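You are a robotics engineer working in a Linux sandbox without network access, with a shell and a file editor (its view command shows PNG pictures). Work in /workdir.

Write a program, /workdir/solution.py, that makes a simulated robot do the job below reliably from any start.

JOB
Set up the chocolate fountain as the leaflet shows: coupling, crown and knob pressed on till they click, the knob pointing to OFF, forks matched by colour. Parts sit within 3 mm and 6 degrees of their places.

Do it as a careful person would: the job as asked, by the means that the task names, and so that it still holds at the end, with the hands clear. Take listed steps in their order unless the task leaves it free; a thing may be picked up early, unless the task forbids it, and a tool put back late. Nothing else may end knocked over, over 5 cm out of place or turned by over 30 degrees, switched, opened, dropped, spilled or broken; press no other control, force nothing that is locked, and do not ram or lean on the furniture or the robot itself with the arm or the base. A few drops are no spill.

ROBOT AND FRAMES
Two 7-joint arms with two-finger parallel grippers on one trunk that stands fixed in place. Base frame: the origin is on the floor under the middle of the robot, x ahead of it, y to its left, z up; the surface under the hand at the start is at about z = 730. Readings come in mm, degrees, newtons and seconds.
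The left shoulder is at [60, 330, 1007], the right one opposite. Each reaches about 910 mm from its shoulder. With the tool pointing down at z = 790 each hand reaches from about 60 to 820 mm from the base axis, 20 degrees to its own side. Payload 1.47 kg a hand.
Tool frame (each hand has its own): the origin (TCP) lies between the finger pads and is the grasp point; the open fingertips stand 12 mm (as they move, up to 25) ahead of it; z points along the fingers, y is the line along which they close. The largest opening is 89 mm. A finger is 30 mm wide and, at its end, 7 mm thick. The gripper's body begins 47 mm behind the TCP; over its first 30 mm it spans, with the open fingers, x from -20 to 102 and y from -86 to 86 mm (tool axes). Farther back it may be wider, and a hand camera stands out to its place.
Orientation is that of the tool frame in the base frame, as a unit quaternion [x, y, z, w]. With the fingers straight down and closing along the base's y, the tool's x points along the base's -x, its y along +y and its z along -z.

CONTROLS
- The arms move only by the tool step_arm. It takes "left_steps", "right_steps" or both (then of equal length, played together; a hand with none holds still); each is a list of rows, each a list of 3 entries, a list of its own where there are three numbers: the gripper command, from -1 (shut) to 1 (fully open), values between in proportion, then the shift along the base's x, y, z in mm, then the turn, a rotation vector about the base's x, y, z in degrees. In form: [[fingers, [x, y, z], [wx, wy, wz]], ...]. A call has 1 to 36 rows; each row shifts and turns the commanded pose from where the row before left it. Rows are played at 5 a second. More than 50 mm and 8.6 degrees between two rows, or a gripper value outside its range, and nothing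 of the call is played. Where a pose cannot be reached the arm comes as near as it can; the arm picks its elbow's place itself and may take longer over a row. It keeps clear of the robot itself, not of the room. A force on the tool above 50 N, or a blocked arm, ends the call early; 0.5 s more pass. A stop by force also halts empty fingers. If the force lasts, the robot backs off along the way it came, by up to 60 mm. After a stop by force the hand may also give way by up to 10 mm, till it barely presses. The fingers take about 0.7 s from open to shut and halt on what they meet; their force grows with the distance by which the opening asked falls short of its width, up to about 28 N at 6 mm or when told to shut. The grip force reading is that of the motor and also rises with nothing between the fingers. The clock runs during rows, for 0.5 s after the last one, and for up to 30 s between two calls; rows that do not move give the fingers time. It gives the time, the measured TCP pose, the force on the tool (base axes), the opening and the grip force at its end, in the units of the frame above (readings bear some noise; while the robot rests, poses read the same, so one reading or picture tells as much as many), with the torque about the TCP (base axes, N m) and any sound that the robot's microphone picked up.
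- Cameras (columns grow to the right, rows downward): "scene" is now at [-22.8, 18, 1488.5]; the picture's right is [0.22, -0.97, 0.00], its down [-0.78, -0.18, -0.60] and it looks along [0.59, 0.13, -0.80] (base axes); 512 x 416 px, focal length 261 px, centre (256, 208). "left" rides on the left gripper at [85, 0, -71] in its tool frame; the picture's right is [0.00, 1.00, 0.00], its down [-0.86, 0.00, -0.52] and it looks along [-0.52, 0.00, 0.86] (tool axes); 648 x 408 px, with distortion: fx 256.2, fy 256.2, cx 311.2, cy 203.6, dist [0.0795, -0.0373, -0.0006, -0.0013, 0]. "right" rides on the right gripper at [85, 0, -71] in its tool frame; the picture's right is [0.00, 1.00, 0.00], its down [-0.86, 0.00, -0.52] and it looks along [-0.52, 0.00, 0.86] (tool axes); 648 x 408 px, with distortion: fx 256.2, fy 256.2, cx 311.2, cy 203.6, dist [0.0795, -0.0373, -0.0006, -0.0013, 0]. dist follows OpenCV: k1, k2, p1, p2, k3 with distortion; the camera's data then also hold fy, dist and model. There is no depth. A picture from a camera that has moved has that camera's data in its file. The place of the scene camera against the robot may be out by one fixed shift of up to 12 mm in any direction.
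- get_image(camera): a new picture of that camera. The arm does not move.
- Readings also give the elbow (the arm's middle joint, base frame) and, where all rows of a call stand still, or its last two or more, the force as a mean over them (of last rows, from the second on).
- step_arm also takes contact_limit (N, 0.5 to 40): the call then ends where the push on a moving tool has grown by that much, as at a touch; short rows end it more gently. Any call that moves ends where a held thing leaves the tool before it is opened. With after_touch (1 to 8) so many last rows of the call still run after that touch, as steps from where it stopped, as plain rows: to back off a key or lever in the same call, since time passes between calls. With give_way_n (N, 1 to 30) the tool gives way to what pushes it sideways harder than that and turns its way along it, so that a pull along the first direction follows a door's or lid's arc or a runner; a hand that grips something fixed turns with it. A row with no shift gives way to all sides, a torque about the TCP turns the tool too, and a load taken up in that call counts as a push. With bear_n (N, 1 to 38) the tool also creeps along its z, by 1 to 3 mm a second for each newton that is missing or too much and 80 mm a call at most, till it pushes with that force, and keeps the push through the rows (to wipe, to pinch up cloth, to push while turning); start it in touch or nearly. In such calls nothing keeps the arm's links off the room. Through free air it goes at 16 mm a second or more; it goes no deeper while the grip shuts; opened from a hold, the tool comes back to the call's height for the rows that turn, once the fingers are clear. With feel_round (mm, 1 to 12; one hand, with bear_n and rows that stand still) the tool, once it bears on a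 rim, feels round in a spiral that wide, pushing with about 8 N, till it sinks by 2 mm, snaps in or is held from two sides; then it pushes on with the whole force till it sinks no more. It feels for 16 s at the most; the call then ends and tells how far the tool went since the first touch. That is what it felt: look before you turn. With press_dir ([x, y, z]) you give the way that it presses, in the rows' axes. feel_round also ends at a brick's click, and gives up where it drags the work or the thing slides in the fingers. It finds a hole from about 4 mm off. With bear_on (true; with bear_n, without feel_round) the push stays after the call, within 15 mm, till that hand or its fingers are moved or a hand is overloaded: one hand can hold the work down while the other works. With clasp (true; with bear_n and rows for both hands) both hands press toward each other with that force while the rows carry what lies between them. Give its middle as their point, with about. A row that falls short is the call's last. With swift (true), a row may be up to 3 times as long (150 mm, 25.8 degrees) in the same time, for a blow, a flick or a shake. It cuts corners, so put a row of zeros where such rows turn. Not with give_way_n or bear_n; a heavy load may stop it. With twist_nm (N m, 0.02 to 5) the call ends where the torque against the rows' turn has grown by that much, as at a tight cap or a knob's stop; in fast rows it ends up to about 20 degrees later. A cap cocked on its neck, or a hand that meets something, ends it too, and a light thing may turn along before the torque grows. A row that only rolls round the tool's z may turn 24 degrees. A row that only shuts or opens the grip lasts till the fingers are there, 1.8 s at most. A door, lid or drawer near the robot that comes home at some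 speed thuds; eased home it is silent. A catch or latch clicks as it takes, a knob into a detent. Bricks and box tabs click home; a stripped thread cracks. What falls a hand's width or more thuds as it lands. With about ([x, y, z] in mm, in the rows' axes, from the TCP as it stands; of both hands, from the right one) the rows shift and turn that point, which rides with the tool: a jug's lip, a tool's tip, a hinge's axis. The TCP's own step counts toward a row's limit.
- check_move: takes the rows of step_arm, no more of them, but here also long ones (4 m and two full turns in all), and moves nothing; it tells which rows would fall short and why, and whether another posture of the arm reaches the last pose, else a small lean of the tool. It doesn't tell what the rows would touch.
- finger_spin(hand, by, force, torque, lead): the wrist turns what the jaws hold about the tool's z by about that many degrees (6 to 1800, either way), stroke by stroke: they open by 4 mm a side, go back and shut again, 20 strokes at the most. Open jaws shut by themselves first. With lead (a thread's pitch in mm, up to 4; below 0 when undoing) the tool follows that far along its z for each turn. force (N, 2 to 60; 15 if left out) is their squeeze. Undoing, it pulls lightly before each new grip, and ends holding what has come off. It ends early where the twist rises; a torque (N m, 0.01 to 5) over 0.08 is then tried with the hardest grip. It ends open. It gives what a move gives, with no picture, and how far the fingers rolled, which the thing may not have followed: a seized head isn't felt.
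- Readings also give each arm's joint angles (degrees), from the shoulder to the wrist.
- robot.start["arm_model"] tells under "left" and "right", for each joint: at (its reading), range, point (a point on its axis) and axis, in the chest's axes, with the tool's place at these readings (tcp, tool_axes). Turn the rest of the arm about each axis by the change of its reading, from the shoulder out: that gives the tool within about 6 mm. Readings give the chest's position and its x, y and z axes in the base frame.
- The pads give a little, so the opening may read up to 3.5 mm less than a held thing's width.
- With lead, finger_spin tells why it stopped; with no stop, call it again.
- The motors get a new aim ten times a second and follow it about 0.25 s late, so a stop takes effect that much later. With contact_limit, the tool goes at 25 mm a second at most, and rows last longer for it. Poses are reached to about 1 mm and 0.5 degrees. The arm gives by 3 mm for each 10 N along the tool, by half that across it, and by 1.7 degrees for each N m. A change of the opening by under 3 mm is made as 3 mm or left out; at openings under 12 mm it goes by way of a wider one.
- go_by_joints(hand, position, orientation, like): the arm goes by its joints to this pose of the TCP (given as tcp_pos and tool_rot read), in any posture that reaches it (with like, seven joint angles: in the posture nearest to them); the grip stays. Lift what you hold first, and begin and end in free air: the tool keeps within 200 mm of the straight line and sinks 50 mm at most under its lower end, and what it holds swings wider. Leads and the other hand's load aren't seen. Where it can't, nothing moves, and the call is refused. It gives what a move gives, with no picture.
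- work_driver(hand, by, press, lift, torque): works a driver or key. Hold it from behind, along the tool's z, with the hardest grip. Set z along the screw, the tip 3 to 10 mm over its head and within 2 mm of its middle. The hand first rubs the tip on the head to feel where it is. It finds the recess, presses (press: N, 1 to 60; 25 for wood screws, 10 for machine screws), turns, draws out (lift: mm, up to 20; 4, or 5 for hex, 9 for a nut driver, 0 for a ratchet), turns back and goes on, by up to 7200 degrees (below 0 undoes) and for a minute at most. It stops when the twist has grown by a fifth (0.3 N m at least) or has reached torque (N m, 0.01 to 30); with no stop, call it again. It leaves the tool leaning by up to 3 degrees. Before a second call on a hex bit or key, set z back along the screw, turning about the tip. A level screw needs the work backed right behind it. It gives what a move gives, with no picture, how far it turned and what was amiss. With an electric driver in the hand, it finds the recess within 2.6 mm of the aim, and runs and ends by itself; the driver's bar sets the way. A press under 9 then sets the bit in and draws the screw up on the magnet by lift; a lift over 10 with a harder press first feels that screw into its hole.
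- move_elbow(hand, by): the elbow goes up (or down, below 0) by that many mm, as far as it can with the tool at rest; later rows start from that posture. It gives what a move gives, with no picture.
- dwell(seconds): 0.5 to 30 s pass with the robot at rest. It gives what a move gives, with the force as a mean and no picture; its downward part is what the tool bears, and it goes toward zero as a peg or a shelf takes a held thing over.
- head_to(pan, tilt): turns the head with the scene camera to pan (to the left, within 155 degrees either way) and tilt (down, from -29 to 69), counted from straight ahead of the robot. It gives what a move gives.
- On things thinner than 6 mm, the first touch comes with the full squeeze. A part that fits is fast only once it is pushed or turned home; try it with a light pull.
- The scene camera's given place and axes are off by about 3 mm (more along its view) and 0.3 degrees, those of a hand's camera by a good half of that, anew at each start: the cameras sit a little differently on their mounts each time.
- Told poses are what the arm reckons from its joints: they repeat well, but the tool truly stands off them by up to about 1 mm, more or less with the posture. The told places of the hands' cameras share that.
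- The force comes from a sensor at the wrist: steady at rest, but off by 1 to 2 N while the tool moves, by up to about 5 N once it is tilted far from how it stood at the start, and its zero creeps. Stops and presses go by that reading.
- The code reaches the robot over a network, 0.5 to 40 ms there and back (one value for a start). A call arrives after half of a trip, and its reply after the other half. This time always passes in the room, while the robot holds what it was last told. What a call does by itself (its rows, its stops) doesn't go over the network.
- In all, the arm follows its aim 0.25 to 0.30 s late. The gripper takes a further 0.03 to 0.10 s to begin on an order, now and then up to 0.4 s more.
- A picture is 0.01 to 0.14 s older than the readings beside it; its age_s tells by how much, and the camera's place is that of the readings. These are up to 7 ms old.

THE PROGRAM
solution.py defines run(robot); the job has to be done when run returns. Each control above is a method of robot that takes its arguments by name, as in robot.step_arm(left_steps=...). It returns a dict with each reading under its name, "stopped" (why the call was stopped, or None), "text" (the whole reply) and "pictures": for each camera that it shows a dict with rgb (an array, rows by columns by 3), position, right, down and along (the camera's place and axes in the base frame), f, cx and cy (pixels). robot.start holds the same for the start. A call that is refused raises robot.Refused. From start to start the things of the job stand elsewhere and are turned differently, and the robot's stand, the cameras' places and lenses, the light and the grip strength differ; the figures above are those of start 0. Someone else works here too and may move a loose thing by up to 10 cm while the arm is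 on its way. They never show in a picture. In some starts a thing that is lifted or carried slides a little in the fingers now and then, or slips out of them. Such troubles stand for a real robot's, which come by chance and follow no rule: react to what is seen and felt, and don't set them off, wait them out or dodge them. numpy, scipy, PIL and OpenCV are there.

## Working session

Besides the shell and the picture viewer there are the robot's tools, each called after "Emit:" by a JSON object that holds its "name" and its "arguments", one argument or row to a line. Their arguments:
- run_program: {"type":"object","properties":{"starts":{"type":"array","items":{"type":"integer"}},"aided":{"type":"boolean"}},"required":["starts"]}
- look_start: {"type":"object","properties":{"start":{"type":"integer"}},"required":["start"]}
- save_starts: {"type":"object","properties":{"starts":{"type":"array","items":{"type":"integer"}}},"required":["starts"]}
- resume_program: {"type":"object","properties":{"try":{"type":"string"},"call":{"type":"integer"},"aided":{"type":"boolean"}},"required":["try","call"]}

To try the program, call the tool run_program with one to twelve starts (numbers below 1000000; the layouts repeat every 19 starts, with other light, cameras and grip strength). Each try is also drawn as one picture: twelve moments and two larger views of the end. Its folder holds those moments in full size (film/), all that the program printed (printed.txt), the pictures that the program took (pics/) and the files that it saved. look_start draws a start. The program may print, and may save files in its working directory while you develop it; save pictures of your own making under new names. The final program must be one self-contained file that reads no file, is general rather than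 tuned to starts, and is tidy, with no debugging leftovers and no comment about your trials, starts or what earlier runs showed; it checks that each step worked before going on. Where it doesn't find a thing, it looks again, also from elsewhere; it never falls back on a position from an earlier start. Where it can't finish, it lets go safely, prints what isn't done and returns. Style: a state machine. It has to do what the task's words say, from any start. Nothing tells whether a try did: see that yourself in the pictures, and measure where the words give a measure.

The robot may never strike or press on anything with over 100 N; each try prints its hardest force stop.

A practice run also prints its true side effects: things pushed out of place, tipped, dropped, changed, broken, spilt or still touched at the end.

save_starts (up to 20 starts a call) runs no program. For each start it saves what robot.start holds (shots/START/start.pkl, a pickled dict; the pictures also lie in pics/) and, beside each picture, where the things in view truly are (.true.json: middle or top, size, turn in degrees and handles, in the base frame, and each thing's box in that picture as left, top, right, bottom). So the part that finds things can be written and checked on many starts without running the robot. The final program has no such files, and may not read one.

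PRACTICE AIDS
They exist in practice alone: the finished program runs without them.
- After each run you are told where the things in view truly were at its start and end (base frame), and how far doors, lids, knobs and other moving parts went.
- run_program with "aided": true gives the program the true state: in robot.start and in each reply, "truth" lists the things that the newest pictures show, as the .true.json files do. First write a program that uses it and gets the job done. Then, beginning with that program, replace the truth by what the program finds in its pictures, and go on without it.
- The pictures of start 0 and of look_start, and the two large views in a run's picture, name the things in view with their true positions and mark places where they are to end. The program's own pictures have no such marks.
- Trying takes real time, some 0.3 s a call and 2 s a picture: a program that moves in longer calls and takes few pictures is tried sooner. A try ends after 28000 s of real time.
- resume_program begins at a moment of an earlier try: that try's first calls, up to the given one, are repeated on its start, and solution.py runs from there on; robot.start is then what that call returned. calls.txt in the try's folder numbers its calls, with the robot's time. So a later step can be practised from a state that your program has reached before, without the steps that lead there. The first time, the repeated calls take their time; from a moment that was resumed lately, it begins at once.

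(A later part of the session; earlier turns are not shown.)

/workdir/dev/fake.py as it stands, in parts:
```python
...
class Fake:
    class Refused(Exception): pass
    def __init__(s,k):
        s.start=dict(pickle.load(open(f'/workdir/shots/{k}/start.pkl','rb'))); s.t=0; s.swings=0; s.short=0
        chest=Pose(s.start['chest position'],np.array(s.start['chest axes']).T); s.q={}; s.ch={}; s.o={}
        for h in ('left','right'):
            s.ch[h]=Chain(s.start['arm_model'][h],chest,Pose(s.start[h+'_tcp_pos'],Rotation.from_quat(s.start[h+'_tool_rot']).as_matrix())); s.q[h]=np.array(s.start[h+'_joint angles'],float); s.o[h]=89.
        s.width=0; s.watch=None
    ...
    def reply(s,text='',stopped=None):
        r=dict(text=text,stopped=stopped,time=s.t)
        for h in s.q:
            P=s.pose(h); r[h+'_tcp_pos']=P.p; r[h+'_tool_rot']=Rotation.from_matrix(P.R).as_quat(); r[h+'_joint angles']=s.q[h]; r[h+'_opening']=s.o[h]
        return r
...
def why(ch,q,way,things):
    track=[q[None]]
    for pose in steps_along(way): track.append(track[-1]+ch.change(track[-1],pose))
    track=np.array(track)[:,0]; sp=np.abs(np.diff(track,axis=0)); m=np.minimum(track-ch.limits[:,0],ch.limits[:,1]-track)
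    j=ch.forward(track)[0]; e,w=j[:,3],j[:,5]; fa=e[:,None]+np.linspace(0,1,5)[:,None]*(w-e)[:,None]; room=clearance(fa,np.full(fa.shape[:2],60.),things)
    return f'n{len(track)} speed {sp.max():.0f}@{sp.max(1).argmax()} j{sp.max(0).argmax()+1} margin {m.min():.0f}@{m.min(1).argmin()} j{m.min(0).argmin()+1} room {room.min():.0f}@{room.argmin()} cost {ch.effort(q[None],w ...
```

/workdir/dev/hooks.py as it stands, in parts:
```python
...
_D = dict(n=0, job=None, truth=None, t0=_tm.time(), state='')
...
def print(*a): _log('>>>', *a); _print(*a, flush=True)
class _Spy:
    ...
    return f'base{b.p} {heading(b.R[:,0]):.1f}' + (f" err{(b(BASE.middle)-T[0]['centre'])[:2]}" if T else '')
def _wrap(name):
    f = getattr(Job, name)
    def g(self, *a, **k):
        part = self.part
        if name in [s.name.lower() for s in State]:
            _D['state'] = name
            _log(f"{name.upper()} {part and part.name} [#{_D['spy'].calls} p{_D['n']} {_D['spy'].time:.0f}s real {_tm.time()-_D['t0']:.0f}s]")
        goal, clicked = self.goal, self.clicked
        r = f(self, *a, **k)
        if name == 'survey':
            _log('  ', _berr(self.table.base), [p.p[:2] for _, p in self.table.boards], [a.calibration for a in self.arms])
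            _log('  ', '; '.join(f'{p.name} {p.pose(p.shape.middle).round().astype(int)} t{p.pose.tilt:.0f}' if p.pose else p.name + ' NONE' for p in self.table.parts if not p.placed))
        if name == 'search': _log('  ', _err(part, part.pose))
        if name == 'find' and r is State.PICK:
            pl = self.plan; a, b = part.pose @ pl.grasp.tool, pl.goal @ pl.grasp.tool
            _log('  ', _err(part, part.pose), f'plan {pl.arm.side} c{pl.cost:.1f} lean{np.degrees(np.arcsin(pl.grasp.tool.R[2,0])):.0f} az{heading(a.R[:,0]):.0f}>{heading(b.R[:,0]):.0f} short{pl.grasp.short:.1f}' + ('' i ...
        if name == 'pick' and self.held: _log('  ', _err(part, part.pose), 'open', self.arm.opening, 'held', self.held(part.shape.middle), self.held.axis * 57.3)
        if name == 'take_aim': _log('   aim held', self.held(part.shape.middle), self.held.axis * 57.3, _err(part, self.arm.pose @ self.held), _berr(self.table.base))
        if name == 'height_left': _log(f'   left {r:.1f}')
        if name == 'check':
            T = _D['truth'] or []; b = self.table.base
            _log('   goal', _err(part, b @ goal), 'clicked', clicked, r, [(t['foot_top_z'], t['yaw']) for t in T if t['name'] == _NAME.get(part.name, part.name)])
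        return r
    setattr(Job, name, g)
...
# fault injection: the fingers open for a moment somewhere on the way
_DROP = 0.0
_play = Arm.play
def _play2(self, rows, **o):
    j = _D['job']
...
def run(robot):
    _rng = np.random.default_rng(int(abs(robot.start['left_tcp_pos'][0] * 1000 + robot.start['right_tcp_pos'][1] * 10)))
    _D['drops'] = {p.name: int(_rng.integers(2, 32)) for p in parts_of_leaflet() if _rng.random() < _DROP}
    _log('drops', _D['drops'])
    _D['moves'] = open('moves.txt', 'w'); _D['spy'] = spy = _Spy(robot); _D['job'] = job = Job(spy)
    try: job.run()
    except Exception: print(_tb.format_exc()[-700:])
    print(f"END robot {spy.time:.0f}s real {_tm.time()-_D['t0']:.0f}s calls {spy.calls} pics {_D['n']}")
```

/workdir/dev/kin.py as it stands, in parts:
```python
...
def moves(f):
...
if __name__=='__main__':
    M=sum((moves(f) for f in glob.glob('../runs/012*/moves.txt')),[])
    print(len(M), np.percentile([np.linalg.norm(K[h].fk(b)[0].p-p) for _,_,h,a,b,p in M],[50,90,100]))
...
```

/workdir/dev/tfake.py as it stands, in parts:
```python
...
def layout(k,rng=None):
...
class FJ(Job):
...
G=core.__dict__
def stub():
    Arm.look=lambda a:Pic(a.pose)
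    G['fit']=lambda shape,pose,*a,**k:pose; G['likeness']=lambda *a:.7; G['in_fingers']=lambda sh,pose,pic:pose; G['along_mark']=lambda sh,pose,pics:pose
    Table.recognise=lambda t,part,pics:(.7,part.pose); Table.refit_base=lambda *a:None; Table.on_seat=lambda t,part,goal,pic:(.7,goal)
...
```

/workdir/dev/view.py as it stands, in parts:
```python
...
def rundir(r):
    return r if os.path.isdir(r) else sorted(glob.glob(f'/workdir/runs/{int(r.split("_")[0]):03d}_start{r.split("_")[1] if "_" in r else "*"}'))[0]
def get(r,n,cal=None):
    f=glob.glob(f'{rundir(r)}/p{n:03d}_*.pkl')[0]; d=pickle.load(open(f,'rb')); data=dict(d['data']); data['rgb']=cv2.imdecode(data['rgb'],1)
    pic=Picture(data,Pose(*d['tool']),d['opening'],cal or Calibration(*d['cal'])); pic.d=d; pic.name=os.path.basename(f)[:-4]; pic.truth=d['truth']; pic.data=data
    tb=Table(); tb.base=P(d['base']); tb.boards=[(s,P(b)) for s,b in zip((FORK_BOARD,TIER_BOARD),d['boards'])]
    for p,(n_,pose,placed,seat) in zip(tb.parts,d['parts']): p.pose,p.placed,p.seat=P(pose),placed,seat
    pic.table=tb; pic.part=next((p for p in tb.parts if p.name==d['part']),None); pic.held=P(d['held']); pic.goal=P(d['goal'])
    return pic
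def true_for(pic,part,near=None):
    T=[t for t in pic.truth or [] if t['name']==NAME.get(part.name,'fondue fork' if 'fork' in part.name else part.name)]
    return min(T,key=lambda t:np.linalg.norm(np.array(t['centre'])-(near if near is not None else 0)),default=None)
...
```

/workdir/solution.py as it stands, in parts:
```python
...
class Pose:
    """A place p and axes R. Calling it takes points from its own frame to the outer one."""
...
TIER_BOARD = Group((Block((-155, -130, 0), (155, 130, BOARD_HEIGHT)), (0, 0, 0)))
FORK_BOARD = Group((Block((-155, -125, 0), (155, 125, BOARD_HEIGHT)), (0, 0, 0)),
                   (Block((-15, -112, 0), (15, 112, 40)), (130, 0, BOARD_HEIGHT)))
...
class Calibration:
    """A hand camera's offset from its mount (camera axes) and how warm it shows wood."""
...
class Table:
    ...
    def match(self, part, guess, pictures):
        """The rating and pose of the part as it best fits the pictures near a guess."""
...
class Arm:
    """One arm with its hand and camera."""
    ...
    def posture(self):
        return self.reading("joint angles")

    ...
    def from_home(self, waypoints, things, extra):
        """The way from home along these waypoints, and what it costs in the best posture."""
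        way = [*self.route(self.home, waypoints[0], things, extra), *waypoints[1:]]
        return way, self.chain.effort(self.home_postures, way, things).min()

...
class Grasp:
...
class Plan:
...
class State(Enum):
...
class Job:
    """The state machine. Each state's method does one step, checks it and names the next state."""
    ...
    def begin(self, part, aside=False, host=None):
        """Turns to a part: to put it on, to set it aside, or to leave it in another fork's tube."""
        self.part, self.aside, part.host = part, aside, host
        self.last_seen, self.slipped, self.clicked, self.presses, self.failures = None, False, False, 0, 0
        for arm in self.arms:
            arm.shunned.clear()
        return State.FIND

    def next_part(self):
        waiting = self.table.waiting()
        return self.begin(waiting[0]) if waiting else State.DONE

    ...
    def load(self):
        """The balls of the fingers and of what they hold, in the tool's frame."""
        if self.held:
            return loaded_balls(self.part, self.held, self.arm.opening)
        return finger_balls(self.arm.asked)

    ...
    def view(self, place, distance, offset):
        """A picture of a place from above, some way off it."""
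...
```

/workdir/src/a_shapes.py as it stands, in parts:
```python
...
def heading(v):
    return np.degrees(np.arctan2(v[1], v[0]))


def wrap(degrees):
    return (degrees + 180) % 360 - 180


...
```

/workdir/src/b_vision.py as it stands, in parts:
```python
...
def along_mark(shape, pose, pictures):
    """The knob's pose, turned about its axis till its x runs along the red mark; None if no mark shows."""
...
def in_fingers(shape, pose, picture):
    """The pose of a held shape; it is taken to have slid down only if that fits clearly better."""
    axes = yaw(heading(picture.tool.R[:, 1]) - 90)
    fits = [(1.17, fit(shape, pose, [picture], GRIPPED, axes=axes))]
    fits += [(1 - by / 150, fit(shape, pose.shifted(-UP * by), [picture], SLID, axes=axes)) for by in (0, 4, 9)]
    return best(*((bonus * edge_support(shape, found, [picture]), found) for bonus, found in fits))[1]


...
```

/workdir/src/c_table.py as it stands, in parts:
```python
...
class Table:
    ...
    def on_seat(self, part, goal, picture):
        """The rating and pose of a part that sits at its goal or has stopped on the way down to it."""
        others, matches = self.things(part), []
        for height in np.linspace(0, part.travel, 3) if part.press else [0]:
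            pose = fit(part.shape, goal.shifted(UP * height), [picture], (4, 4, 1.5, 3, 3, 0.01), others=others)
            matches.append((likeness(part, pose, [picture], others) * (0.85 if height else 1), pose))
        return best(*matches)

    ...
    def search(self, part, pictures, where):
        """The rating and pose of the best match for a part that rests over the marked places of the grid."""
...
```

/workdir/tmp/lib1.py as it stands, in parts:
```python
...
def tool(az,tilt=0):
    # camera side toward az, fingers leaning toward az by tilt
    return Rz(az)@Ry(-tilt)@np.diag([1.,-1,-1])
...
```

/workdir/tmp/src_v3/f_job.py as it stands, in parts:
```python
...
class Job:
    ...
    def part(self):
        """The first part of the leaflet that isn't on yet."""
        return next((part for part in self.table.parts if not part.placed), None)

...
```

```bash
cd /workdir/dev; cat > t1.py <<'E'
from view import *
for d in sorted(glob.glob('/workdir/runs/01[235]_start*')):
    out=os.path.basename(d)
    for f in sorted(glob.glob(d+'/p*_knob_c*.pkl')):
        pic=get(d,int(os.path.basename(f)[1:4])); part=pic.part; tb=pic.table
        t=true_for(pic,part); b=[x for x in pic.truth if x['name']=='fountain base'][0]
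        if pic.held: pose=in_fingers(part.shape,pic.tool@pic.held,pic)
        else: pose=tb.on_seat(part,tb.base@pic.goal,pic)[1]
        m=along_mark(part.shape,pose,[pic])
        out+=f" | {'held' if pic.held else 'chk'} true {wrap(t['yaw']-b['yaw']):.0f} seen {wrap(heading(m.R[:,0])-heading(tb.base.R[:,0])-90) if m else 999:.1f}"
    L=[l for l in open(d+'/log.txt') if 'contact_limit' in l][1:5]
    print(out,[re.search(r'p\[.* (\S+) ?\] F',l).group(1)+('S' if 'snap' in l else '') for l in L])
E
OMP_NUM_THREADS=1 python3 t1.py; grep -n "knob" /workdir/runs/015_start11/printed.txt
```

```text
012_start12 | held true 1 seen -0.1 | held true 1 seen -0.0 | chk true 1 seen 1.8 ['784.9', '783.6S', '758.2', '813.1']
012_start14 []
012_start3 | held true 0 seen 0.1 | held true 0 seen -0.1 | chk true 0 seen -0.2 ['784.8', '784.8', '783.3S']
012_start4 []
012_start5 | held true 0 seen -0.7 | held true 0 seen 0.7 | chk true -1 seen -0.3 ['785.1', '785.1', '783.6S', '758.3']
012_start6 | held true 0 seen 0.9 | held true 0 seen -0.0 | chk true 0 seen 0.2 ['785.7', '785.6', '784.4S']
012_start7 | held true 0 seen 0.3 | held true 0 seen 0.3 | chk true 1 seen 0.7 ['785.6', '785.5', '782.1S', '758.4']
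012_start8 | held true -1 seen -0.8 | held true 0 seen 0.4 | chk true 0 seen 0.1 ['785.8', '784.3S', '759.1', '814.1']
013_start12 | held true 1 seen 0.1 | held true 1 seen 0.3 | chk true 0 seen -0.7 ['783.4', '783.3', '782.S', '757.3']
013_start13 | held true 0 seen 1.2 | held true -1 seen 0.1 | chk true -1 seen -1.0 ['794.5', '786.1', '786.1', '784.4S']
013_start14 | held true 0 seen 0.5 | held true 0 seen -0.3 | chk true 0 seen 0.7 ['785.1', '785.1', '783.4S', '770.4']
013_start3 | held true 1 seen 0.4 | held true 0 seen -0.2 | chk true 0 seen 0.0 ['785.4', '785.3', '783.7S', '758.6']
013_start4 | held true 4 seen 3.5 | held true 0 seen -0.0 | chk true -1 seen -0.9 ['785.2', '784.9', '781.5S', '759.1']
013_start5 | held true -1 seen -0.3 | held true -1 seen -0.4 | chk true -1 seen -0.8 ['786.2', '786.1', '784.6S', '759.7']
013_start6 | held true -1 seen 0.8 | held true -1 seen 0.3 | chk true -1 seen -0.5 ['784.8', '784.7', '783.S', '769.8']
013_start7 | held true 0 seen -0.1 | held true 0 seen 0.2 | chk true 1 seen 1.0 ['786.5', '786.5', '783.9S', '759.5']
015_start10 | held true 1 seen 0.1 | held true 1 seen -0.3 | chk true 1 seen 1.2 ['773.', '783.9', '783.8', '781.8S']
015_start11 | held true 0 seen -0.6 | held true 0 seen -0.4 | chk true -4 seen -4.4 ['784.6', '784.6', '779.2S', '759.8']
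015_start12 | held true -1 seen -0.9 | held true 0 seen -0.2 | chk true 0 seen 0.3 ['784.7', '783.1S', '757.6', '779.8']
015_start14 | held true 0 seen 0.2 | held true 0 seen -0.1 | chk true 0 seen 0.9 ['785.2', '785.1', '783.9S', '770.6']
015_start16 | held true 1 seen 0.3 | held true 0 seen 0.2 | chk true 4 seen 3.3 ['783.7', '783.8', '777.7S', '762.2']
015_start17 | held true 0 seen 1.0 | held true -1 seen -0.5 | chk true 0 seen -0.4 ['785.5', '785.4', '783.9S', '764.5']
015_start9 | held true 0 seen -0.8 | held true 1 seen 0.3 | chk true 0 seen -0.1 ['784.6', '784.6', '783.3S', '757.7']
```

```bash
cd /workdir; python3 - <<'E'
def sub(f,a,b,n=1):
    s=open(f).read(); assert s.count(a)==n,(f,a,s.count(a)); open(f,'w').write(s.replace(a,b))
H='dev/hooks.py'
sub(H,'''            _D['state'] = name
''','''            _D['state'] = name
            _pk.dump(_snapshot(self, name), open(f"s{_D['spy'].calls:03d}_{name}.pkl", 'wb'))
''')
sub(H,'''def _wrap(name):''','''def _snapshot(j, state):
    e = lambda p: p and (p.p, p.R); t = j.table; pl = j.plan
    return dict(state=state, base=e(t.base), boards=[e(p) for _, p in t.boards], top=np.packbits(t.top), part=t.parts.index(j.part), arm=j.arm and j.arm.side,
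                parts=[(e(p.pose), p.placed, p.seat, p.host and t.parts.index(p.host), p.ghosts) for p in t.parts],
                plan=pl and (pl.arm.side, e(pl.grasp.tool), pl.grasp.width, pl.grasp.short, e(pl.goal), pl.cost, pl.relay), poses={k: e(getattr(j, k)) for k in ('held', 'goal', 'origin')},
                plain={k: v for k, v in vars(j).items() if isinstance(v, (bool, int, float, np.ndarray, np.bool_)) or k == 'last_seen'},
                arms=[(a.calibration.shift, a.calibration.warmth, a.asked, [e(p) for p in a.shunned], a.posture, a.opening) for a in j.arms])
def _restore(j, d):
    P = lambda x: x and Pose(*x); t = j.table; arm = {a.side: a for a in j.arms}
    t.base = P(d['base']); t.boards = [(s, P(b)) for s, b in zip((FORK_BOARD, TIER_BOARD), d['boards'])]; t.top = np.unpackbits(d['top'])[:t.top.size].reshape(t.top.shape) > 0
    for p, (pose, placed, seat, host, ghosts) in zip(t.parts, d['parts']): p.pose, p.placed, p.seat, p.host, p.ghosts = P(pose), placed, seat, host and t.parts[host], ghosts
    j.part = t.parts[d['part']]; j.arm = arm.get(d['arm']); vars(j).update(d['plain']); vars(j).update({k: P(v) for k, v in d['poses'].items()}); pl = d['plan']
    j.plan = pl and Plan(arm[pl[0]], Grasp(P(pl[1]), pl[2], 0, pl[3]), P(pl[4]), pl[5], pl[6])
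    for a, (sh, w, asked, shun, q, o) in zip(j.arms, d['arms']): a.calibration, a.asked, a.shunned = Calibration(sh, w), asked, [P(x) for x in shun]
    return State[d['state'].upper()]
def _wrap(name):''')
sub(H,'''    _D['moves'] = open('moves.txt', 'w'); _D['spy'] = spy = _Spy(robot); _D['job'] = job = Job(spy)
    try: job.run()
''','''    _D['moves'] = open('moves.txt', 'w'); _D['spy'] = spy = _Spy(robot)
    if _RESUME:
        folder, name, _D['stop'] = (_RESUME + ':').split(':')[:3]; now = spy.start; spy.start = _pk.load(open(f'/workdir/runs/{folder}/first.pkl', 'rb'))
    _pk.dump({k: v for k, v in spy.start.items() if k != 'pictures'}, open('first.pkl', 'wb'))
    _D['job'] = job = Job(spy)
    if _RESUME:
        d = _pk.load(open(f'/workdir/runs/{folder}/{name}.pkl', 'rb')); first = _restore(job, d); spy.calls = int(name[1:4])
        for a in job.arms: a.reply = now if 'left_tcp_pos' in now else robot.dwell(seconds=.5)
        def once(): del job.survey; return first
        job.survey = once
        if _D['stop']:
            nxt = job.next_part
            job.next_part = lambda: State.DONE if job.part.name.startswith(_D['stop']) and job.part.placed else nxt()
    try: job.run()
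''')
sub(H,"_DROP = 0.0\n","_DROP = 0.0\n_RESUME = ''\n")
E
cat > build.sh <<'E'
#!/bin/bash
# build.sh [dev [drop-probability [folder:snapshot[:last part]]]] : joins the modules into solution.py
cd /workdir; cat src/*.py > solution.py
[ "$1" = dev ] && sed -e "s/^_DROP = .*/_DROP = ${2:-0.0}/" -e "s/^_RESUME = .*/_RESUME = '$3'/" dev/hooks.py >> solution.py
python3 -c "import ast;ast.parse(open('solution.py').read())" && wc -l solution.py
E
cat > dev/replay.py <<'E'
# puts the kinematic stand-in into a state of a real run
from tfake import *
import view
_h=open('/workdir/dev/hooks.py').read(); exec(_h[_h.index('def _snapshot'):_h.index('def _wrap')],G)
def at_call(r,call,n):
    "state from picture n, joints from moves.txt up to the call"
    d=view.rundir(r); k=int(d.split('start')[1])%19; rb=Fake(k); job=FJ(rb); job.rb=rb; pic=view.get(r,n); job.table=pic.table; job.log=[]; job.table.top[:]=layout(k).top
    for l in open(d+'/moves.txt'):
        m=re.match(r'\s*#(\d+) \d+s \w+ ([lr]).* j(\[[^]]*\])',l)
        if m and int(m[1])<=call: h='left' if m[2]=='l' else 'right'; rb.q[h]=np.array(eval(m[3]),float); job.arm=job.arms[h=='right']
    for a in job.arms: a.reply=rb.reply()
    job.begin(pic.part); job.held,job.goal=pic.held,pic.goal; job.true={p.name:p.pose for p in job.table.parts}
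    return job,rb
def snap(r,name):
    d=view.rundir(r); s=pickle.load(open(glob.glob(f'{d}/s{name:03d}_*.pkl')[-1] if isinstance(name,int) else f'{d}/{name}.pkl','rb')); k=int(d.split('start')[1])%19
    rb=Fake(k,pickle.load(open(d+'/first.pkl','rb'))); job=FJ(rb); job.rb=rb; job.log=[]; state=G['_restore'](job,s)
    for a,x in zip(job.arms,s['arms']): rb.q[a.side]=x[4]; rb.o[a.side]=x[5]
    for a in job.arms: a.reply=rb.reply()
    job.true={p.name:p.pose for p in job.table.parts}
    return job,rb,state
def explain():
    T=Arm.travel
    def travel(a,goal,things,extra,then,careful):
        route=a.route(a.pose,goal,things,extra); way,least=a.from_home([goal,*then],things,extra)
        print(' travel',a.side,a.pose.p,'>',goal.p,f'az{heading(goal.R[:,0]):.0f} tilt{180-goal.tilt:.0f} q',a.posture.round(),why(a.chain,a.posture,[*route,*then],things),'| home',f'{least:.1f}')
        if not np.isfinite(least):
            for q in a.home_postures[::12]: print('     ',q.round(),why(a.chain,q,way,things))
        return T(a,goal,things,extra,then,careful)
    Arm.travel=travel
E
sed -i 's/def __init__(s,k):/def __init__(s,k,start=None):/; s/s.start=dict(pickle/s.start=start or dict(pickle/' dev/fake.py
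cd dev; cat > t1.py <<'E'
from replay import *
stub(); explain()
def go(r,call,n,state,nxt=True):
    print('=====',r,call); job,rb=at_call(r,call,n)
    if nxt: job.part.placed=True; job.next_part()
    try: print(getattr(job,state)())
    except StepFailed as e: print('FAIL',e)
go('15_9',62,18,'find'); go('15_9',278,72,'find'); go('15_14',466,112,'check',False); go('15_16',309,77,'find'); go('15_16',523,127,'check',False)
E
OMP_NUM_THREADS=1 python3 t1.py | cut -c1-260; grep -A12 "#62 \|#278 " ../runs/015_start9/moves.txt | cut -c1-200 | head -24
```

```text
===== 15_9 62
 travel left [517.66 142.52 831.5 ] > [457.69  87.51 822.1 ] az-40 tilt15 q [-133.  -10.  151.  147.  -26.   -8.   30.] n9 speed 26@3 j3 margin -31@7 j3 room 30@0 cost inf | home 1.0
 travel left [457.69  87.51 822.1 ] > [449.54   2.97 814.98] az-40 tilt31 q [-51.  41.  81. 136. -66.  39.  36.] n8 speed 12@5 j7 margin 44@3 j4 room 30@0 cost 0.0 | home 2.1
 travel left [449.54   2.97 814.98] > [367.7  -19.74 822.1 ] az-40 tilt15 q [-33.  37.  68. 134. -98.  24.  72.] n8 speed 10@2 j5 margin 44@5 j4 room 30@0 cost 0.0 | home 1.6
 travel left [367.7  -19.74 822.1 ] > [383.26  58.58 859.1 ] az-40 tilt0 q [-31.  35.  79. 136. -66.  38.  56.] n8 speed 7@2 j7 margin 44@3 j4 room 30@0 cost 0.0 | home 0.6
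State.PICK
===== 15_9 278
 travel left [ 343.73  446.17 1056.49] > [ 450.96 -214.8   822.11] az-58 tilt31 q [-142.   87.  142.  152.  -50.   79.   20.] n33 speed 40@23 j5 margin 14@31 j3 room 30@0 cost inf | home 1.5
 travel left [ 450.96 -214.8   822.11] > [ 374.49 -262.27  822.11] az-58 tilt31 q [ -2.  67.  71. 101. -93.  44.  46.] n8 speed 3@2 j7 margin 51@0 j2 room 30@0 cost 0.2 | home 2.1
State.PICK
===== 15_14 466
 travel left [665.39 344.43 917.94] > [617.07 316.9  932.31] az-29 tilt31 q [-21.  14.  19. 122. -23.  14.  22.] n10 speed 14@3 j7 margin 53@7 j4 room 30@0 cost 0.7 | home 0.2
State.DONE
===== 15_16 309
 travel left [ 342.99  445.04 1053.69] > [ 401.91 -228.2   823.61] az-65 tilt31 q [-139.   89.  142.  152.  -52.   82.   22.] n33 speed 40@24 j1 margin 16@11 j4 room 30@0 cost inf | home 1.9
 travel left [ 401.91 -228.2   823.61] > [ 368.61 -321.43  823.61] az-65 tilt31 q [ -1.  67.  72. 104. -93.  44.  44.] n8 speed 5@5 j4 margin 46@7 j2 room 30@0 cost 0.5 | home 1.9
 travel left [ 368.61 -321.43  823.61] > [ 275.38 -288.13  823.61] az-65 tilt31 q [ 17.  72.  71.  87. -92.  48.  45.] n8 speed 5@2 j4 margin 46@2 j2 room 30@0 cost 0.5 | home 3.1
 travel left [ 275.38 -288.13  823.61] > [ 308.68 -194.9   823.61] az-65 tilt31 q [ 14.  65.  72. 105. -97.  49.  61.] n8 speed 5@5 j1 margin 53@2 j2 room 30@0 cost 0.1 | home 3.1
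State.PICK
===== 15_16 523
 travel right [434.24  58.51 824.57] > [453.74  -8.12 837.65] az44 tilt31 q [ 60.  43.  14. 108. -86.  92. 151.] n19 speed 40@16 j3 margin 24@0 j7 room 30@0 cost inf | home 1.8
State.FIND
```

```bash
cd /workdir/runs; p(){ awk -v a=$2 -v b=$3 '{n=substr($1,2)+0} n>=a&&n<=b' 015_start$1/moves.txt | cut -c1-200; echo; }; p 9 57 70; p 9 277 286; p 14 466 472; p 16 309 322; p 16 523 530; p 17 497 505
```

```text
   #57 114s step l  p[564.8 173.  812.7] F[0.  0.1 0. ] o40.6 j[-49, 43, 64, 120, -32, 37, -49] 
   #58 116s step l  p[564.4 172.8 842.9] F[-0.1  0.  -0.2] o89.0 j[-52, 40, 68, 120, -29, 40, -50] 
   #59 120s step l  p[ 343.2  445.  1055.3] F[ 0.1  0.1 -0.3] o89.0 j[-155, 78, 145, 154, -40, 69, 11] 
   #60 121s go_b l  p[ 343.4  445.3 1055.1] F[ 0.  -0.1  0. ] o89.0 j[-157, 77, 145, 154, -39, 67, 9] 
   #61 124s step l  p[516.6 143.1 829.7] F[-0.2  0.3 -0.1] o89.0 j[-133, -10, 151, 147, -26, -8, 30] 
   #63 128s step l  p[ 343.8  445.9 1055.7] F[ 0.   0.2 -0.3] o89.0 j[-149, 81, 144, 153, -45, 73, 15] 
   #64 129s go_b l  p[ 343.8  445.6 1055.3] F[-0.1  0.2 -0.6] o89.0 j[-148, 82, 143, 153, -46, 74, 16] 
   #65 132s step l  p[457.3  87.2 821.9] F[ 0.   0.2 -0.3] o89.0 j[-40, 19, 68, 140, -37, 22, 17] 
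   #67 136s step l  p[ 344.   445.5 1055.8] F[ 0.   0.1 -0.3] o89.0 j[-150, 81, 144, 154, -45, 72, 15] 
   #68 137s go_b l  p[ 344.1  445.2 1055.4] F[ 0.   0.3 -0.1] o89.0 j[-149, 82, 144, 153, -46, 73, 16] 
   #69 138s step l  p[ 343.7  445.  1095.7] F[ 0.   0.2 -0.5] o89.0 j[-146, 79, 148, 147, -42, 77, 16] 
   #70 142s step l  p[477.1  83.  814.2] F[0.1 0.  0. ] o89.0 j[-57, 53, 74, 137, -70, 23, -3] 

   #277 478s step r  p[643.5  97.1 929.5] F[0.5 0.6 0.4] o89.0 j[-20, 67, 79, 95, -100, 42, 48] 
   #279 484s step r  p[ 344.2 -445.4 1056.2] F[ 0.   1.1 -0.8] o89.0 j[-132, 94, 143, 151, -57, 89, 26] 
   #280 484s go_b r  p[ 343.7 -445.6 1054.9] F[ 0.2  0.9 -0.7] o89.0 j[-139, 88, 142, 152, -52, 82, 22] 
   #281 486s step l  p[ 343.5  445.7 1054.9] F[-0.2  0.1  0.1] o89.0 j[-142, 87, 142, 152, -50, 79, 20] 
   #282 486s go_b l  p[ 343.4  445.7 1054.8] F[0.  0.2 0. ] o89.0 j[-141, 87, 142, 152, -51, 80, 20] 
   #283 488s step l  p[ 343.4  445.4 1095.6] F[-0.4  0.3  0.1] o89.0 j[-139, 83, 147, 146, -47, 83, 20] 
   #284 489s step l  p[ 343.9  445.2 1054.8] F[-0.1  0.2  0.2] o89.0 j[-141, 87, 142, 152, -51, 80, 21] 
   #285 494s go_b l  p[ 344.   445.1 1054.9] F[-0.4  0.5  0.2] o89.0 j[21, -75, -34, 154, -37, 66, 8] 
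   #286 499s step l  p[ 420.3 -212.7  822. ] F[-0.3  0.6  0. ] o89.0 j[47, 33, 12, 105, -58, 24, 77] 

   #466 793s step l  p[665.7 337.5 915.8] F[ 0.5 -0.8  0.1] o24.1 j[-21, 14, 19, 122, -23, 14, 22] 
   #467 796s step l  p[ 343.6  446.  1055.4] F[ 0.3 -0.6 -0.2] o88.9 j[-28, -59, -3, 157, 15, 56, -36] 
   #468 798s go_b l  p[ 344.1  445.8 1055.7] F[ 0.3 -0.5 -0.1] o88.9 j[31, -82, -37, 153, -45, 73, 15] 
   #469 799s step l  p[ 343.7  445.5 1095.3] F[ 0.5 -0.6 -0.1] o88.9 j[33, -78, -33, 147, -41, 76, 15] 
   #470 802s step l  p[617.1 358.2 932.6] F[ 0.4 -0.7  0.1] o88.9 j[58, 10, -59, 128, -21, 22, 49] 
   #472 805s step l  p[616.5 316.5 932.2] F[ 0.4 -0.7 -0.3] o88.9 j[29, 6, -30, 126, 43, 27, -64] 

   #310 540s step r  p[ 342.7 -445.6 1054.6] F[-0.2 -0.7 -0.4] o88.8 j[4, -67, -26, 156, -20, 58, -7] 
   #311 541s go_b r  p[ 343.8 -445.3 1055.8] F[-0.2 -0.8 -0.5] o88.8 j[4, -66, -26, 156, -20, 58, -7] 
   #312 542s step l  p[ 343.7  445.8 1055.6] F[ 3.1  0.1 -2.5] o88.8 j[-139, 89, 142, 152, -52, 82, 22] 
   #313 543s go_b l  p[ 343.7  445.8 1055.6] F[ 3.1  0.  -2.5] o88.8 j[-139, 89, 142, 152, -52, 82, 22] 
   #314 544s step l  p[ 343.8  445.5 1095.5] F[ 3.1  0.1 -2.6] o88.8 j[-136, 84, 147, 145, -48, 85, 22] 
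   #315 546s step l  p[ 344.   445.6 1054.8] F[ 3.1  0.  -2.3] o88.8 j[-139, 89, 142, 152, -53, 82, 22] 
   #316 551s go_b l  p[ 343.9  445.3 1055.1] F[ 3.1 -0.2 -2.5] o88.8 j[21, -75, -34, 154, -37, 66, 8] 
   #317 556s step l  p[ 363.5 -212.9  823.5] F[ 2.9  0.1 -1.9] o88.8 j[45, 29, 18, 112, -64, 23, 80] 
   #319 559s step l  p[ 351.8 -323.9  823.7] F[0.5 0.2 0.7] o88.8 j[23, 60, 53, 88, -46, 29, -10] 
   #321 561s step l  p[ 275.2 -288.7  823.5] F[ 2.  -0.1 -0.5] o88.8 j[43, 36, 28, 107, -62, 16, 54] 

   #523 1046s step r  p[434.8  55.6 821.4] F[-0.9 -2.  -1.5] o66.8 j[60, 43, 14, 108, -86, 92, 151] 
   #524 1047s step r  p[434.3  55.3 882. ] F[-0.8 -1.5 -1.3] o88.8 j[59, 34, 15, 111, -84, 92, 146] 
   #525 1051s step r  p[ 344.2 -444.9 1054.9] F[-1.  -1.2 -1.2] o88.8 j[37, -86, -38, 153, -50, 78, 19] 
   #526 1052s go_b r  p[ 343.9 -444.8 1055.4] F[-1.  -1.4 -1. ] o88.8 j[34, -84, -37, 153, -48, 76, 17] 
   #527 1053s step r  p[ 343.8 -445.3 1096. ] F[-0.5 -1.4 -1.5] o88.8 j[36, -80, -33, 146, -43, 79, 17] 
   #528 1056s step r  p[ 343.7 -445.2 1055.2] F[-0.9 -1.1 -1.1] o88.8 j[34, -84, -37, 153, -48, 75, 18] 
   #529 1057s go_b r  p[ 343.6 -445.7 1055.2] F[-1.1 -1.2 -1.5] o88.8 j[21, -75, -34, 154, -37, 66, 8] 
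   #530 1058s step l  p[ 343.8  445.6 1055.3] F[ 2.9 -0.1 -2.6] o88.4 j[-150, 81, 144, 154, -44, 72, 14] 

   #498 805s step l  p[641.  299.4 843.1] F[ 0.6 -0.2 -1.2] o88.8 j[28, 49, -24, 72, -8, 82, -52] 
   #499 806s step l  p[642.  298.5 806.8] F[-1.7  0.3 12.6] o89.2 j[27, 52, -23, 72, -7, 79, -52] 
   #500 808s step l  p[640.8 298.5 839. ] F[ 0.6 -0.1 -1. ] o88.8 j[28, 49, -24, 72, -8, 81, -52] 
   #501 812s step l  p[580.5 411.8 866.5] F[-0.4 -0.2  0.6] o88.8 j[14, 8, -18, 138, 45, 5, -46] 
   #503 813s step l  p[652.3 343.4 865.8] F[-0.6 -0.2  0.6] o88.8 j[25, 19, -23, 125, 34, 8, -27] 
   #505 815s step l  p[552.2 298.7 866.1] F[-0.2  0.1  1.4] o88.8 j[6, 3, -1, 140, 58, 14, -78] 
```

```bash
cd /workdir/dev; awk '/^FIND yellow/{f=1} f' ../runs/015_start17/log.txt | cut -c1-220 | head -62; OMP_NUM_THREADS=1 python3 view.py 15_17 f 2 122 123 125 126
```

```text
FIND yellow fork [#435 p105 719s real 1665s]
   search yellow fork 0.59 [680.8 554.9 801. ] t3.3 err[ 1.8  0.9 -0. ] tt3 1s
   recognise yellow fork 0.59 [680.8 554.9 801. ] t3.3 err[ 1.8  0.9 -0. ] tt3 2s
   [680.8 554.9 801. ] t3.3 err[ 1.8  0.9 -0. ] tt3 plan left c0.5 lean30 az11>-19 short0.0
PICK yellow fork [#441 p107 727s real 1679s]
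    check_move every row is in reach
   #446 735s step l {'contact_limit': 6} p[673.2 552.8 844.5] F[-0.9  0.1  0.4] o23.6 j[-22, 29, 4, 113, 28, 5, -35] 
   [680.6 554.7 801.2] t3.8 err[1.6 0.7 0.2] tt3 open 12.0 held [-17.6   0.   40.1] [ 28.6   0.  -49.7]
CARRY yellow fork [#448 p108 739s real 1692s]
   INJECTED DROP of yellow fork at [606.9 386.4 832.7]
   #451 743s step l  p[588.  362.2 936.7] F[-0.6 -0.1  1. ] o20.0 j[-10, -2, 6, 136, 24, 16, -34] ['heard: thud']
>>> yellow fork: injected drop
SEARCH yellow fork [#453 p108 746s real 1701s]
   search yellow fork 0.40 [609.7 369.9 746.1] t89.5 err[ 5.7 -8.1  1.1] tt88 2s
   [609.7 369.9 746.1] t89.5 err[ 5.7 -8.1  1.1] tt88
FIND yellow fork [#461 p112 753s real 1716s]
   search yellow fork 0.58 [605.4 377.7 744.6] t86.6 err[ 1.4 -0.3 -0.4] tt88 2s
   recognise yellow fork 0.58 [605.4 377.7 744.6] t86.6 err[ 1.4 -0.3 -0.4] tt88 2s
   [605.4 377.7 744.6] t86.6 err[ 1.4 -0.3 -0.4] tt88 plan left c6.7 lean60 az-63>-46 short0.0
PICK yellow fork [#469 p116 762s real 1731s]
    check_move every row is in reach
   #475 772s step l {'contact_limit': 6} p[626.9 334.4 771.3] F[ 0.6 -0.3 -0.9] o23.6 j[16, 45, -11, 86, -16, 66, -47] 
   [605.2 376.2 745.6] t87.3 err[ 1.2 -1.8  0.6] tt88 open 12.0 held [-29.8   0.   44.5] [ 49.5  -0.1 -28.8]
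CARRY yellow fork [#477 p117 776s real 1748s]
   #478 777s step l  p[626.5 334.1 924. ] F[ 0.3 -0.1 -1. ] o0.0 j[17, 34, -11, 78, -16, 84, -52] ['heard: thud', 'stopped in row 5 (left hand): the held thing left the tool; the commanded pose is now the measured one']
>>> yellow fork: stopped in row 5 (left hand): the held thing left the tool; the commanded pose is now the measured one
SEARCH yellow fork [#479 p117 778s real 1751s]
   search yellow fork 0.40 [620.9 339.  741. ] t104.4 err[ 4.9 -5.  -2. ] tt97 2s
   [620.9 339.  741. ] t104.4 err[ 4.9 -5.  -2. ] tt97
FIND yellow fork [#487 p121 787s real 1765s]
   search yellow fork 0.48 [618.1 342.9 743.5] t99.5 err[ 2.1 -1.1  0.5] tt97 2s
   recognise yellow fork 0.49 [618.1 342.7 745.2] t101.8 err[ 2.1 -1.3  2.2] tt97 2s
   [618.1 342.7 745.2] t101.8 err[ 2.1 -1.3  2.2] tt97 plan left c10.2 lean70 az-63>-45 short0.0
PICK yellow fork [#497 p125 800s real 1784s]
>>> yellow fork: the left arm can't get there
FIND yellow fork [#500 p125 808s real 1795s]
   search yellow fork 0.33 [622.9 334.1 741.9] t96.2 err[ 6.9 -9.9 -1.1] tt97 2s
   recognise yellow fork 0.54 [617.9 343.5 743.3] t97.7 err[ 1.9 -0.5  0.3] tt97 2s
   [617.9 343.5 743.3] t97.7 err[ 1.9 -0.5  0.3] tt97 plan left c15.8 lean70 az-62>-75 short0.0
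PICK yellow fork [#510 p129 821s real 1816s]
    check_move every row is in reach
   #516 832s step l {'contact_limit': 6} p[643.1 291.7 760.5] F[ 0.7 -0.4 -0.9] o23.6 j[-6, 54, 27, 75, -42, 79, -31] 
   [616.5 342.7 743.3] t96.7 err[ 0.5 -1.3  0.3] tt97 open 12.4 held [-43.6  -0.   41.2] [ 53.8   0.1 -19.7]
CARRY yellow fork [#518 p130 835s real 1835s]
   aim held [-43.5  -0.3  41.5] [ 53.8  -0.1 -19.6] [576.4 293.  883.6] t0.5 err[0.4 0.  0.6] tt1 base[537.  169.  730.8] 1.2 err[2.6 0.5]
   aim held [-43.5  -0.5  41.4] [ 53.9   0.  -19.5] [585.6 266.8 875.3] t0.5 err[0.6 0.8 0.3] tt1 base[536.7 168.  730.7] 1.2 err[ 2.2 -0.4]
SEAT yellow fork [#523 p132 842s real 1850s]
   #525 852s step l {'contact_limit': 4.0} p[577.9 287.6 866.1] F[-0.2  0.4  3.7] o12.4 j[-77, 55, 67, 121, 31, 43, -120] 
   #526 853s step l {'contact_limit': 4.0} p[578.1 287.5 866.1] F[0.  0.7 3.5] o12.4 j[-77, 55, 67, 121, 31, 43, -120] ['stopped in row 3 (left hand): TOUCH']
   left -0.1
CHECK yellow fork [#528 p132 855s real 1874s]
   on_seat 0.68 off[-1.3 -1.7  0.4] t2.7
   goal [584.5 264.3 811.2] t0.1 err[2.5 1.3 0.2] tt3 clicked False State.FIND []
FIND red fork [#532 p133 861s real 1884s]
   search red fork 0.57 [680.9 443.  800.7] t3.7 err[ 1.9  1.  -0.3] tt3 1s
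   recognise red fork 0.57 [680.9 443.  800.7] t3.7 err[ 1.9  1.  -0.3] tt3 1s
   [680.9 443.  800.7] t3.7 err[ 1.9  1.  -0.3] tt3 plan left c0.4 lean30 az9>10 short0.0
PICK red fork [#536 p135 866s real 1893s]
    check_move every row is in reach
   #543 880s step l {'contact_limit': 6} p[672.5 440.9 843.9] F[-0.4  0.   0.3] o23.6 j[-4, 25, -4, 122, 20, -1, -18] 
   [680.6 442.9 800.9] t3.9 err[ 1.6  0.9 -0.1] tt3 open 12.0 held [-17.3   0.   40.1] [ 28.8  -0.1 -49.5]
CARRY red fork [#545 p136 883s real 1916s]
```

View /workdir/tmp/a.png

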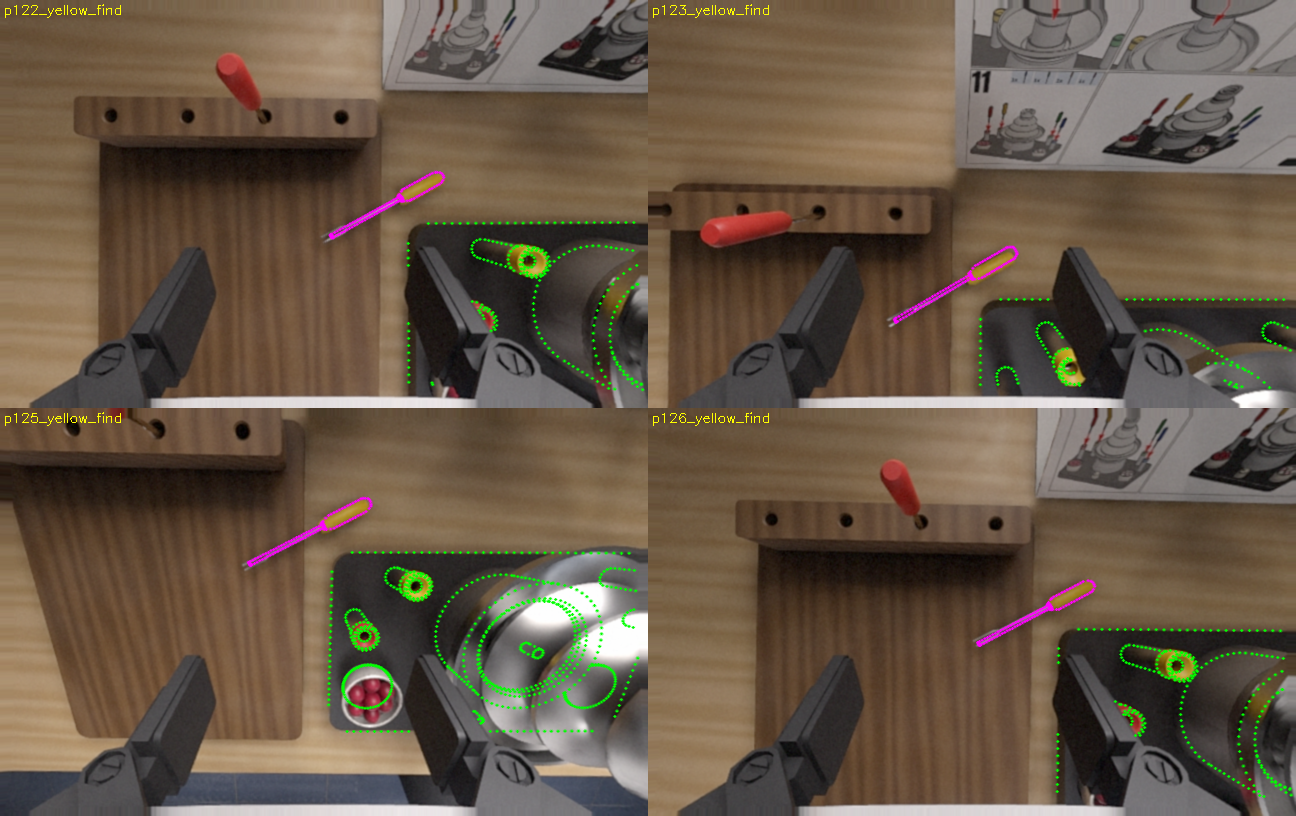

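```bash
cd /workdir/dev; grep -A14 "INJECTED DROP of green" ../runs/015_start12/log.txt | cut -c1-200;  grep -A12 "INJECTED DROP of middle" ../runs/015_start10/log.txt | cut -c1-200; grep -A8 "INJECTED DROP of rasp" ../runs/015_start11/log.txt | cut -c1-200; OMP_NUM_THREADS=1 python3 view.py 15_12 f 2 152 154 15_10:105 15_11:92
```

```text
   INJECTED DROP of green fork at [683.9 387.4 751.8]
>>> green fork: injected drop
CARRY green fork [#470 p116 816s real 1699s]
   aim held [-28.9  -0.1  51.9] [ 29.1   0.5 -49.4] [602.2  53.5 873.4] t0.9 err[ 3.2  1.5 11.4] tt1 base[591.8 157.6 729.6] -4.6 err[0.4 0.4]
   aim held [-30.    0.1  51.2] [ 30.3   0.8 -48.6] [633.2  57.1 873.6] t1.4 err[ 7.2  1.1 11.6] tt4 base[592.5 157.3 729.8] -4.7 err[1.  0.2]
SEAT green fork [#476 p118 826s real 1715s]
   #478 834s step l {'contact_limit': 4.0} p[632.9  58.6 880. ] F[ 0.1 -0.9 -0.1] o12.0 j[40, 24, -14, 111, -34, 23, 67] ['stopped in row 33 (left hand): TOUCH']
   left 10.3
   left 10.3
   aim held [-29.2   0.   51.8] [ 31.3   0.7 -48. ] [635.9  58.3 825.7] t1.0 err[12.9  2.3 10.7] tt9 base[592.1 157.6 729.9] -4.7 err[0.6 0.4]
   #482 838s step l {'contact_limit': 4.0} p[630.9  57.8 880.2] F[ 0.7 -0.5  0.4] o12.0 j[42, 24, -15, 112, -36, 22, 69] ['stopped in row 7 (left hand): TOUCH']
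   left 10.6
   left 10.6
   aim held [-28.    0.   52.5] [ 31.2   0.6 -48.1] [635.2  57.9 826.1] t0.3 err[15.2  2.9 11.1] tt9 base[591.9 157.6 730.1] -4.6 err[0.5 0.4]
   #486 842s step l {'contact_limit': 4.0} p[631.7  57.5 880.1] F[ 0.7 -0.7  0.7] o12.0 j[42, 24, -15, 111, -36, 23, 68] ['stopped in row 7 (left hand): TOUCH']
   INJECTED DROP of middle tier at [480.7  -3.6 926.2]
>>> middle tier: injected drop
SEARCH middle tier [#282 p72 488s real 1244s]
   search middle tier 0.49 [396.5 -17.1 747.6] t170.1 err[-0.5 -0.1  0.6] tt170 6s
   [396.5 -17.1 747.6] t170.1 err[-0.5 -0.1  0.6] tt170
FIND middle tier [#292 p76 497s real 1265s]
   search middle tier 0.46 [396.7 -17.1 747.4] t170.5 err[-0.3 -0.1  0.4] tt170 3s
   recognise middle tier 0.46 [396.7 -17.1 747.4] t170.5 err[-0.3 -0.1  0.4] tt170 3s
>>> middle tier: no grasp leads to its place
FIND middle tier [#301 p80 513s real 1293s]
   search middle tier 0.49 [396.8 -17.  747.9] t170.2 err[-0.2 -0.   0.9] tt170 3s
   recognise middle tier 0.49 [396.8 -17.  747.9] t170.2 err[-0.2 -0.   0.9] tt170 3s
>>> middle tier: no grasp leads to its place
   INJECTED DROP of raspberries at [379.4 458.3 989.4]
   #369 636s step l  p[ 361.   451.8 1045.9] F[-0.9 -0.8 -1.3] o62.9 j[-151, 76, 141, 153, -45, 67, 13] ['heard: crash, thud']
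>>> raspberries: injected drop
SEARCH raspberries [#371 p91 639s real 1500s]
   search raspberries 0.06 [521.2 567.6 778.2] t33.6 err[ 9053.2 -7421.4 60775.2] tt82 1s
   None
SURVEY raspberries [#379 p95 647s real 1515s]
   search raspberries 0.11 [665.3 827.4 756.2] t86.4 err[ 9197.3 -7161.6 60753.2] tt82 6s
   search raspberries 0.13 [519.8  86.4 876.7] t55.9 err[ 9051.8 -7902.6 60873.7] tt82 6s
```

View /workdir/tmp/a.png

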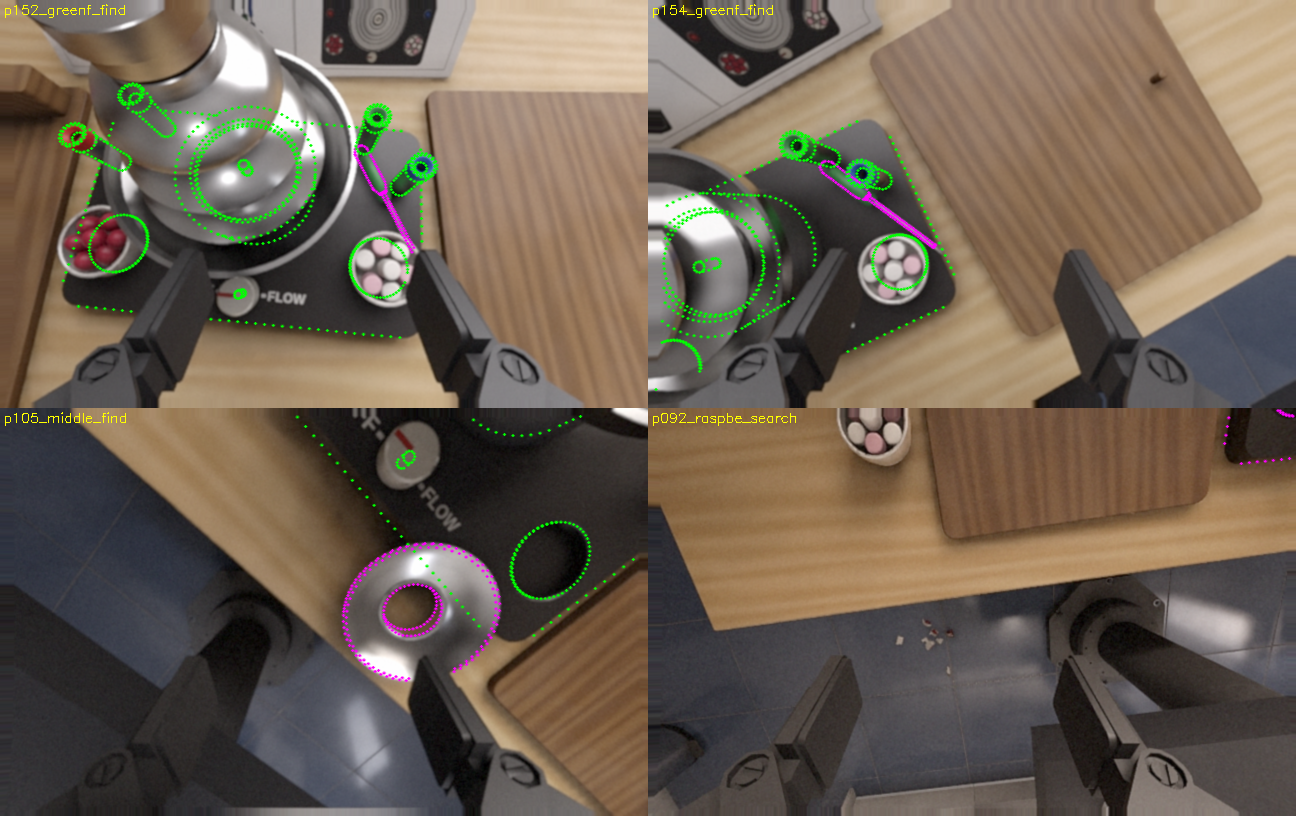

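```bash
cd /workdir/dev; grep -A34 "INJECTED DROP of green" ../runs/015_start12/log.txt | tail -19 | cut -c1-200; OMP_NUM_THREADS=1 python3 view.py 15_12 c 4 117 118 119 15_17:131 15_17:137 15_14:101 15_14:102 15_9:118
```

```text
   left 10.2
   aim held [-31.4  -0.2  59.6] [ 30.    0.4 -48.8] [637.3  58.3 817.8] t1.2 err[16.3  3.3  2.8] tt10 base[592.  157.6 729.8] -4.6 err[0.6 0.4]
   #490 848s step l {'contact_limit': 4.0} p[627.7  58.  879.2] F[ 0.7 -0.5  0. ] o12.0 j[41, 24, -14, 111, -34, 24, 67] ['stopped in row 13 (left hand): TOUCH']
   left 1.7
CHECK green fork [#492 p121 850s real 1772s]
   on_seat 0.12 off[-1.7 -3.1 -0.1] t1.2
   on_seat 0.16 off[ 1.3  2.2 -0. ] t1.9
>>> green fork: it doesn't sit at its place
SEARCH green fork [#497 p123 856s real 1781s]
   search green fork 0.43 [576.9  39.1 760.9] t81.4 err[12.9  4.1  5.9] tt88 2s
   [576.9  39.1 760.9] t81.4 err[12.9  4.1  5.9] tt88
FIND green fork [#505 p127 864s real 1795s]
   search green fork 0.44 [576.9  40.6 756.8] t90.5 err[12.9  5.6  1.8] tt88 2s
   recognise green fork 0.44 [576.9  40.6 756.8] t90.5 err[12.9  5.6  1.8] tt88 3s
>>> green fork: no grasp leads to its place
FIND green fork [#519 p131 909s real 1865s]
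   search green fork 0.31 [590.1  46.3 756.6] t90.4 err[26.1 11.3  1.6] tt88 2s
   recognise green fork 0.43 [576.9  40.3 756.9] t90.4 err[12.9  5.3  1.9] tt88 2s
>>> green fork: no grasp leads to its place
```

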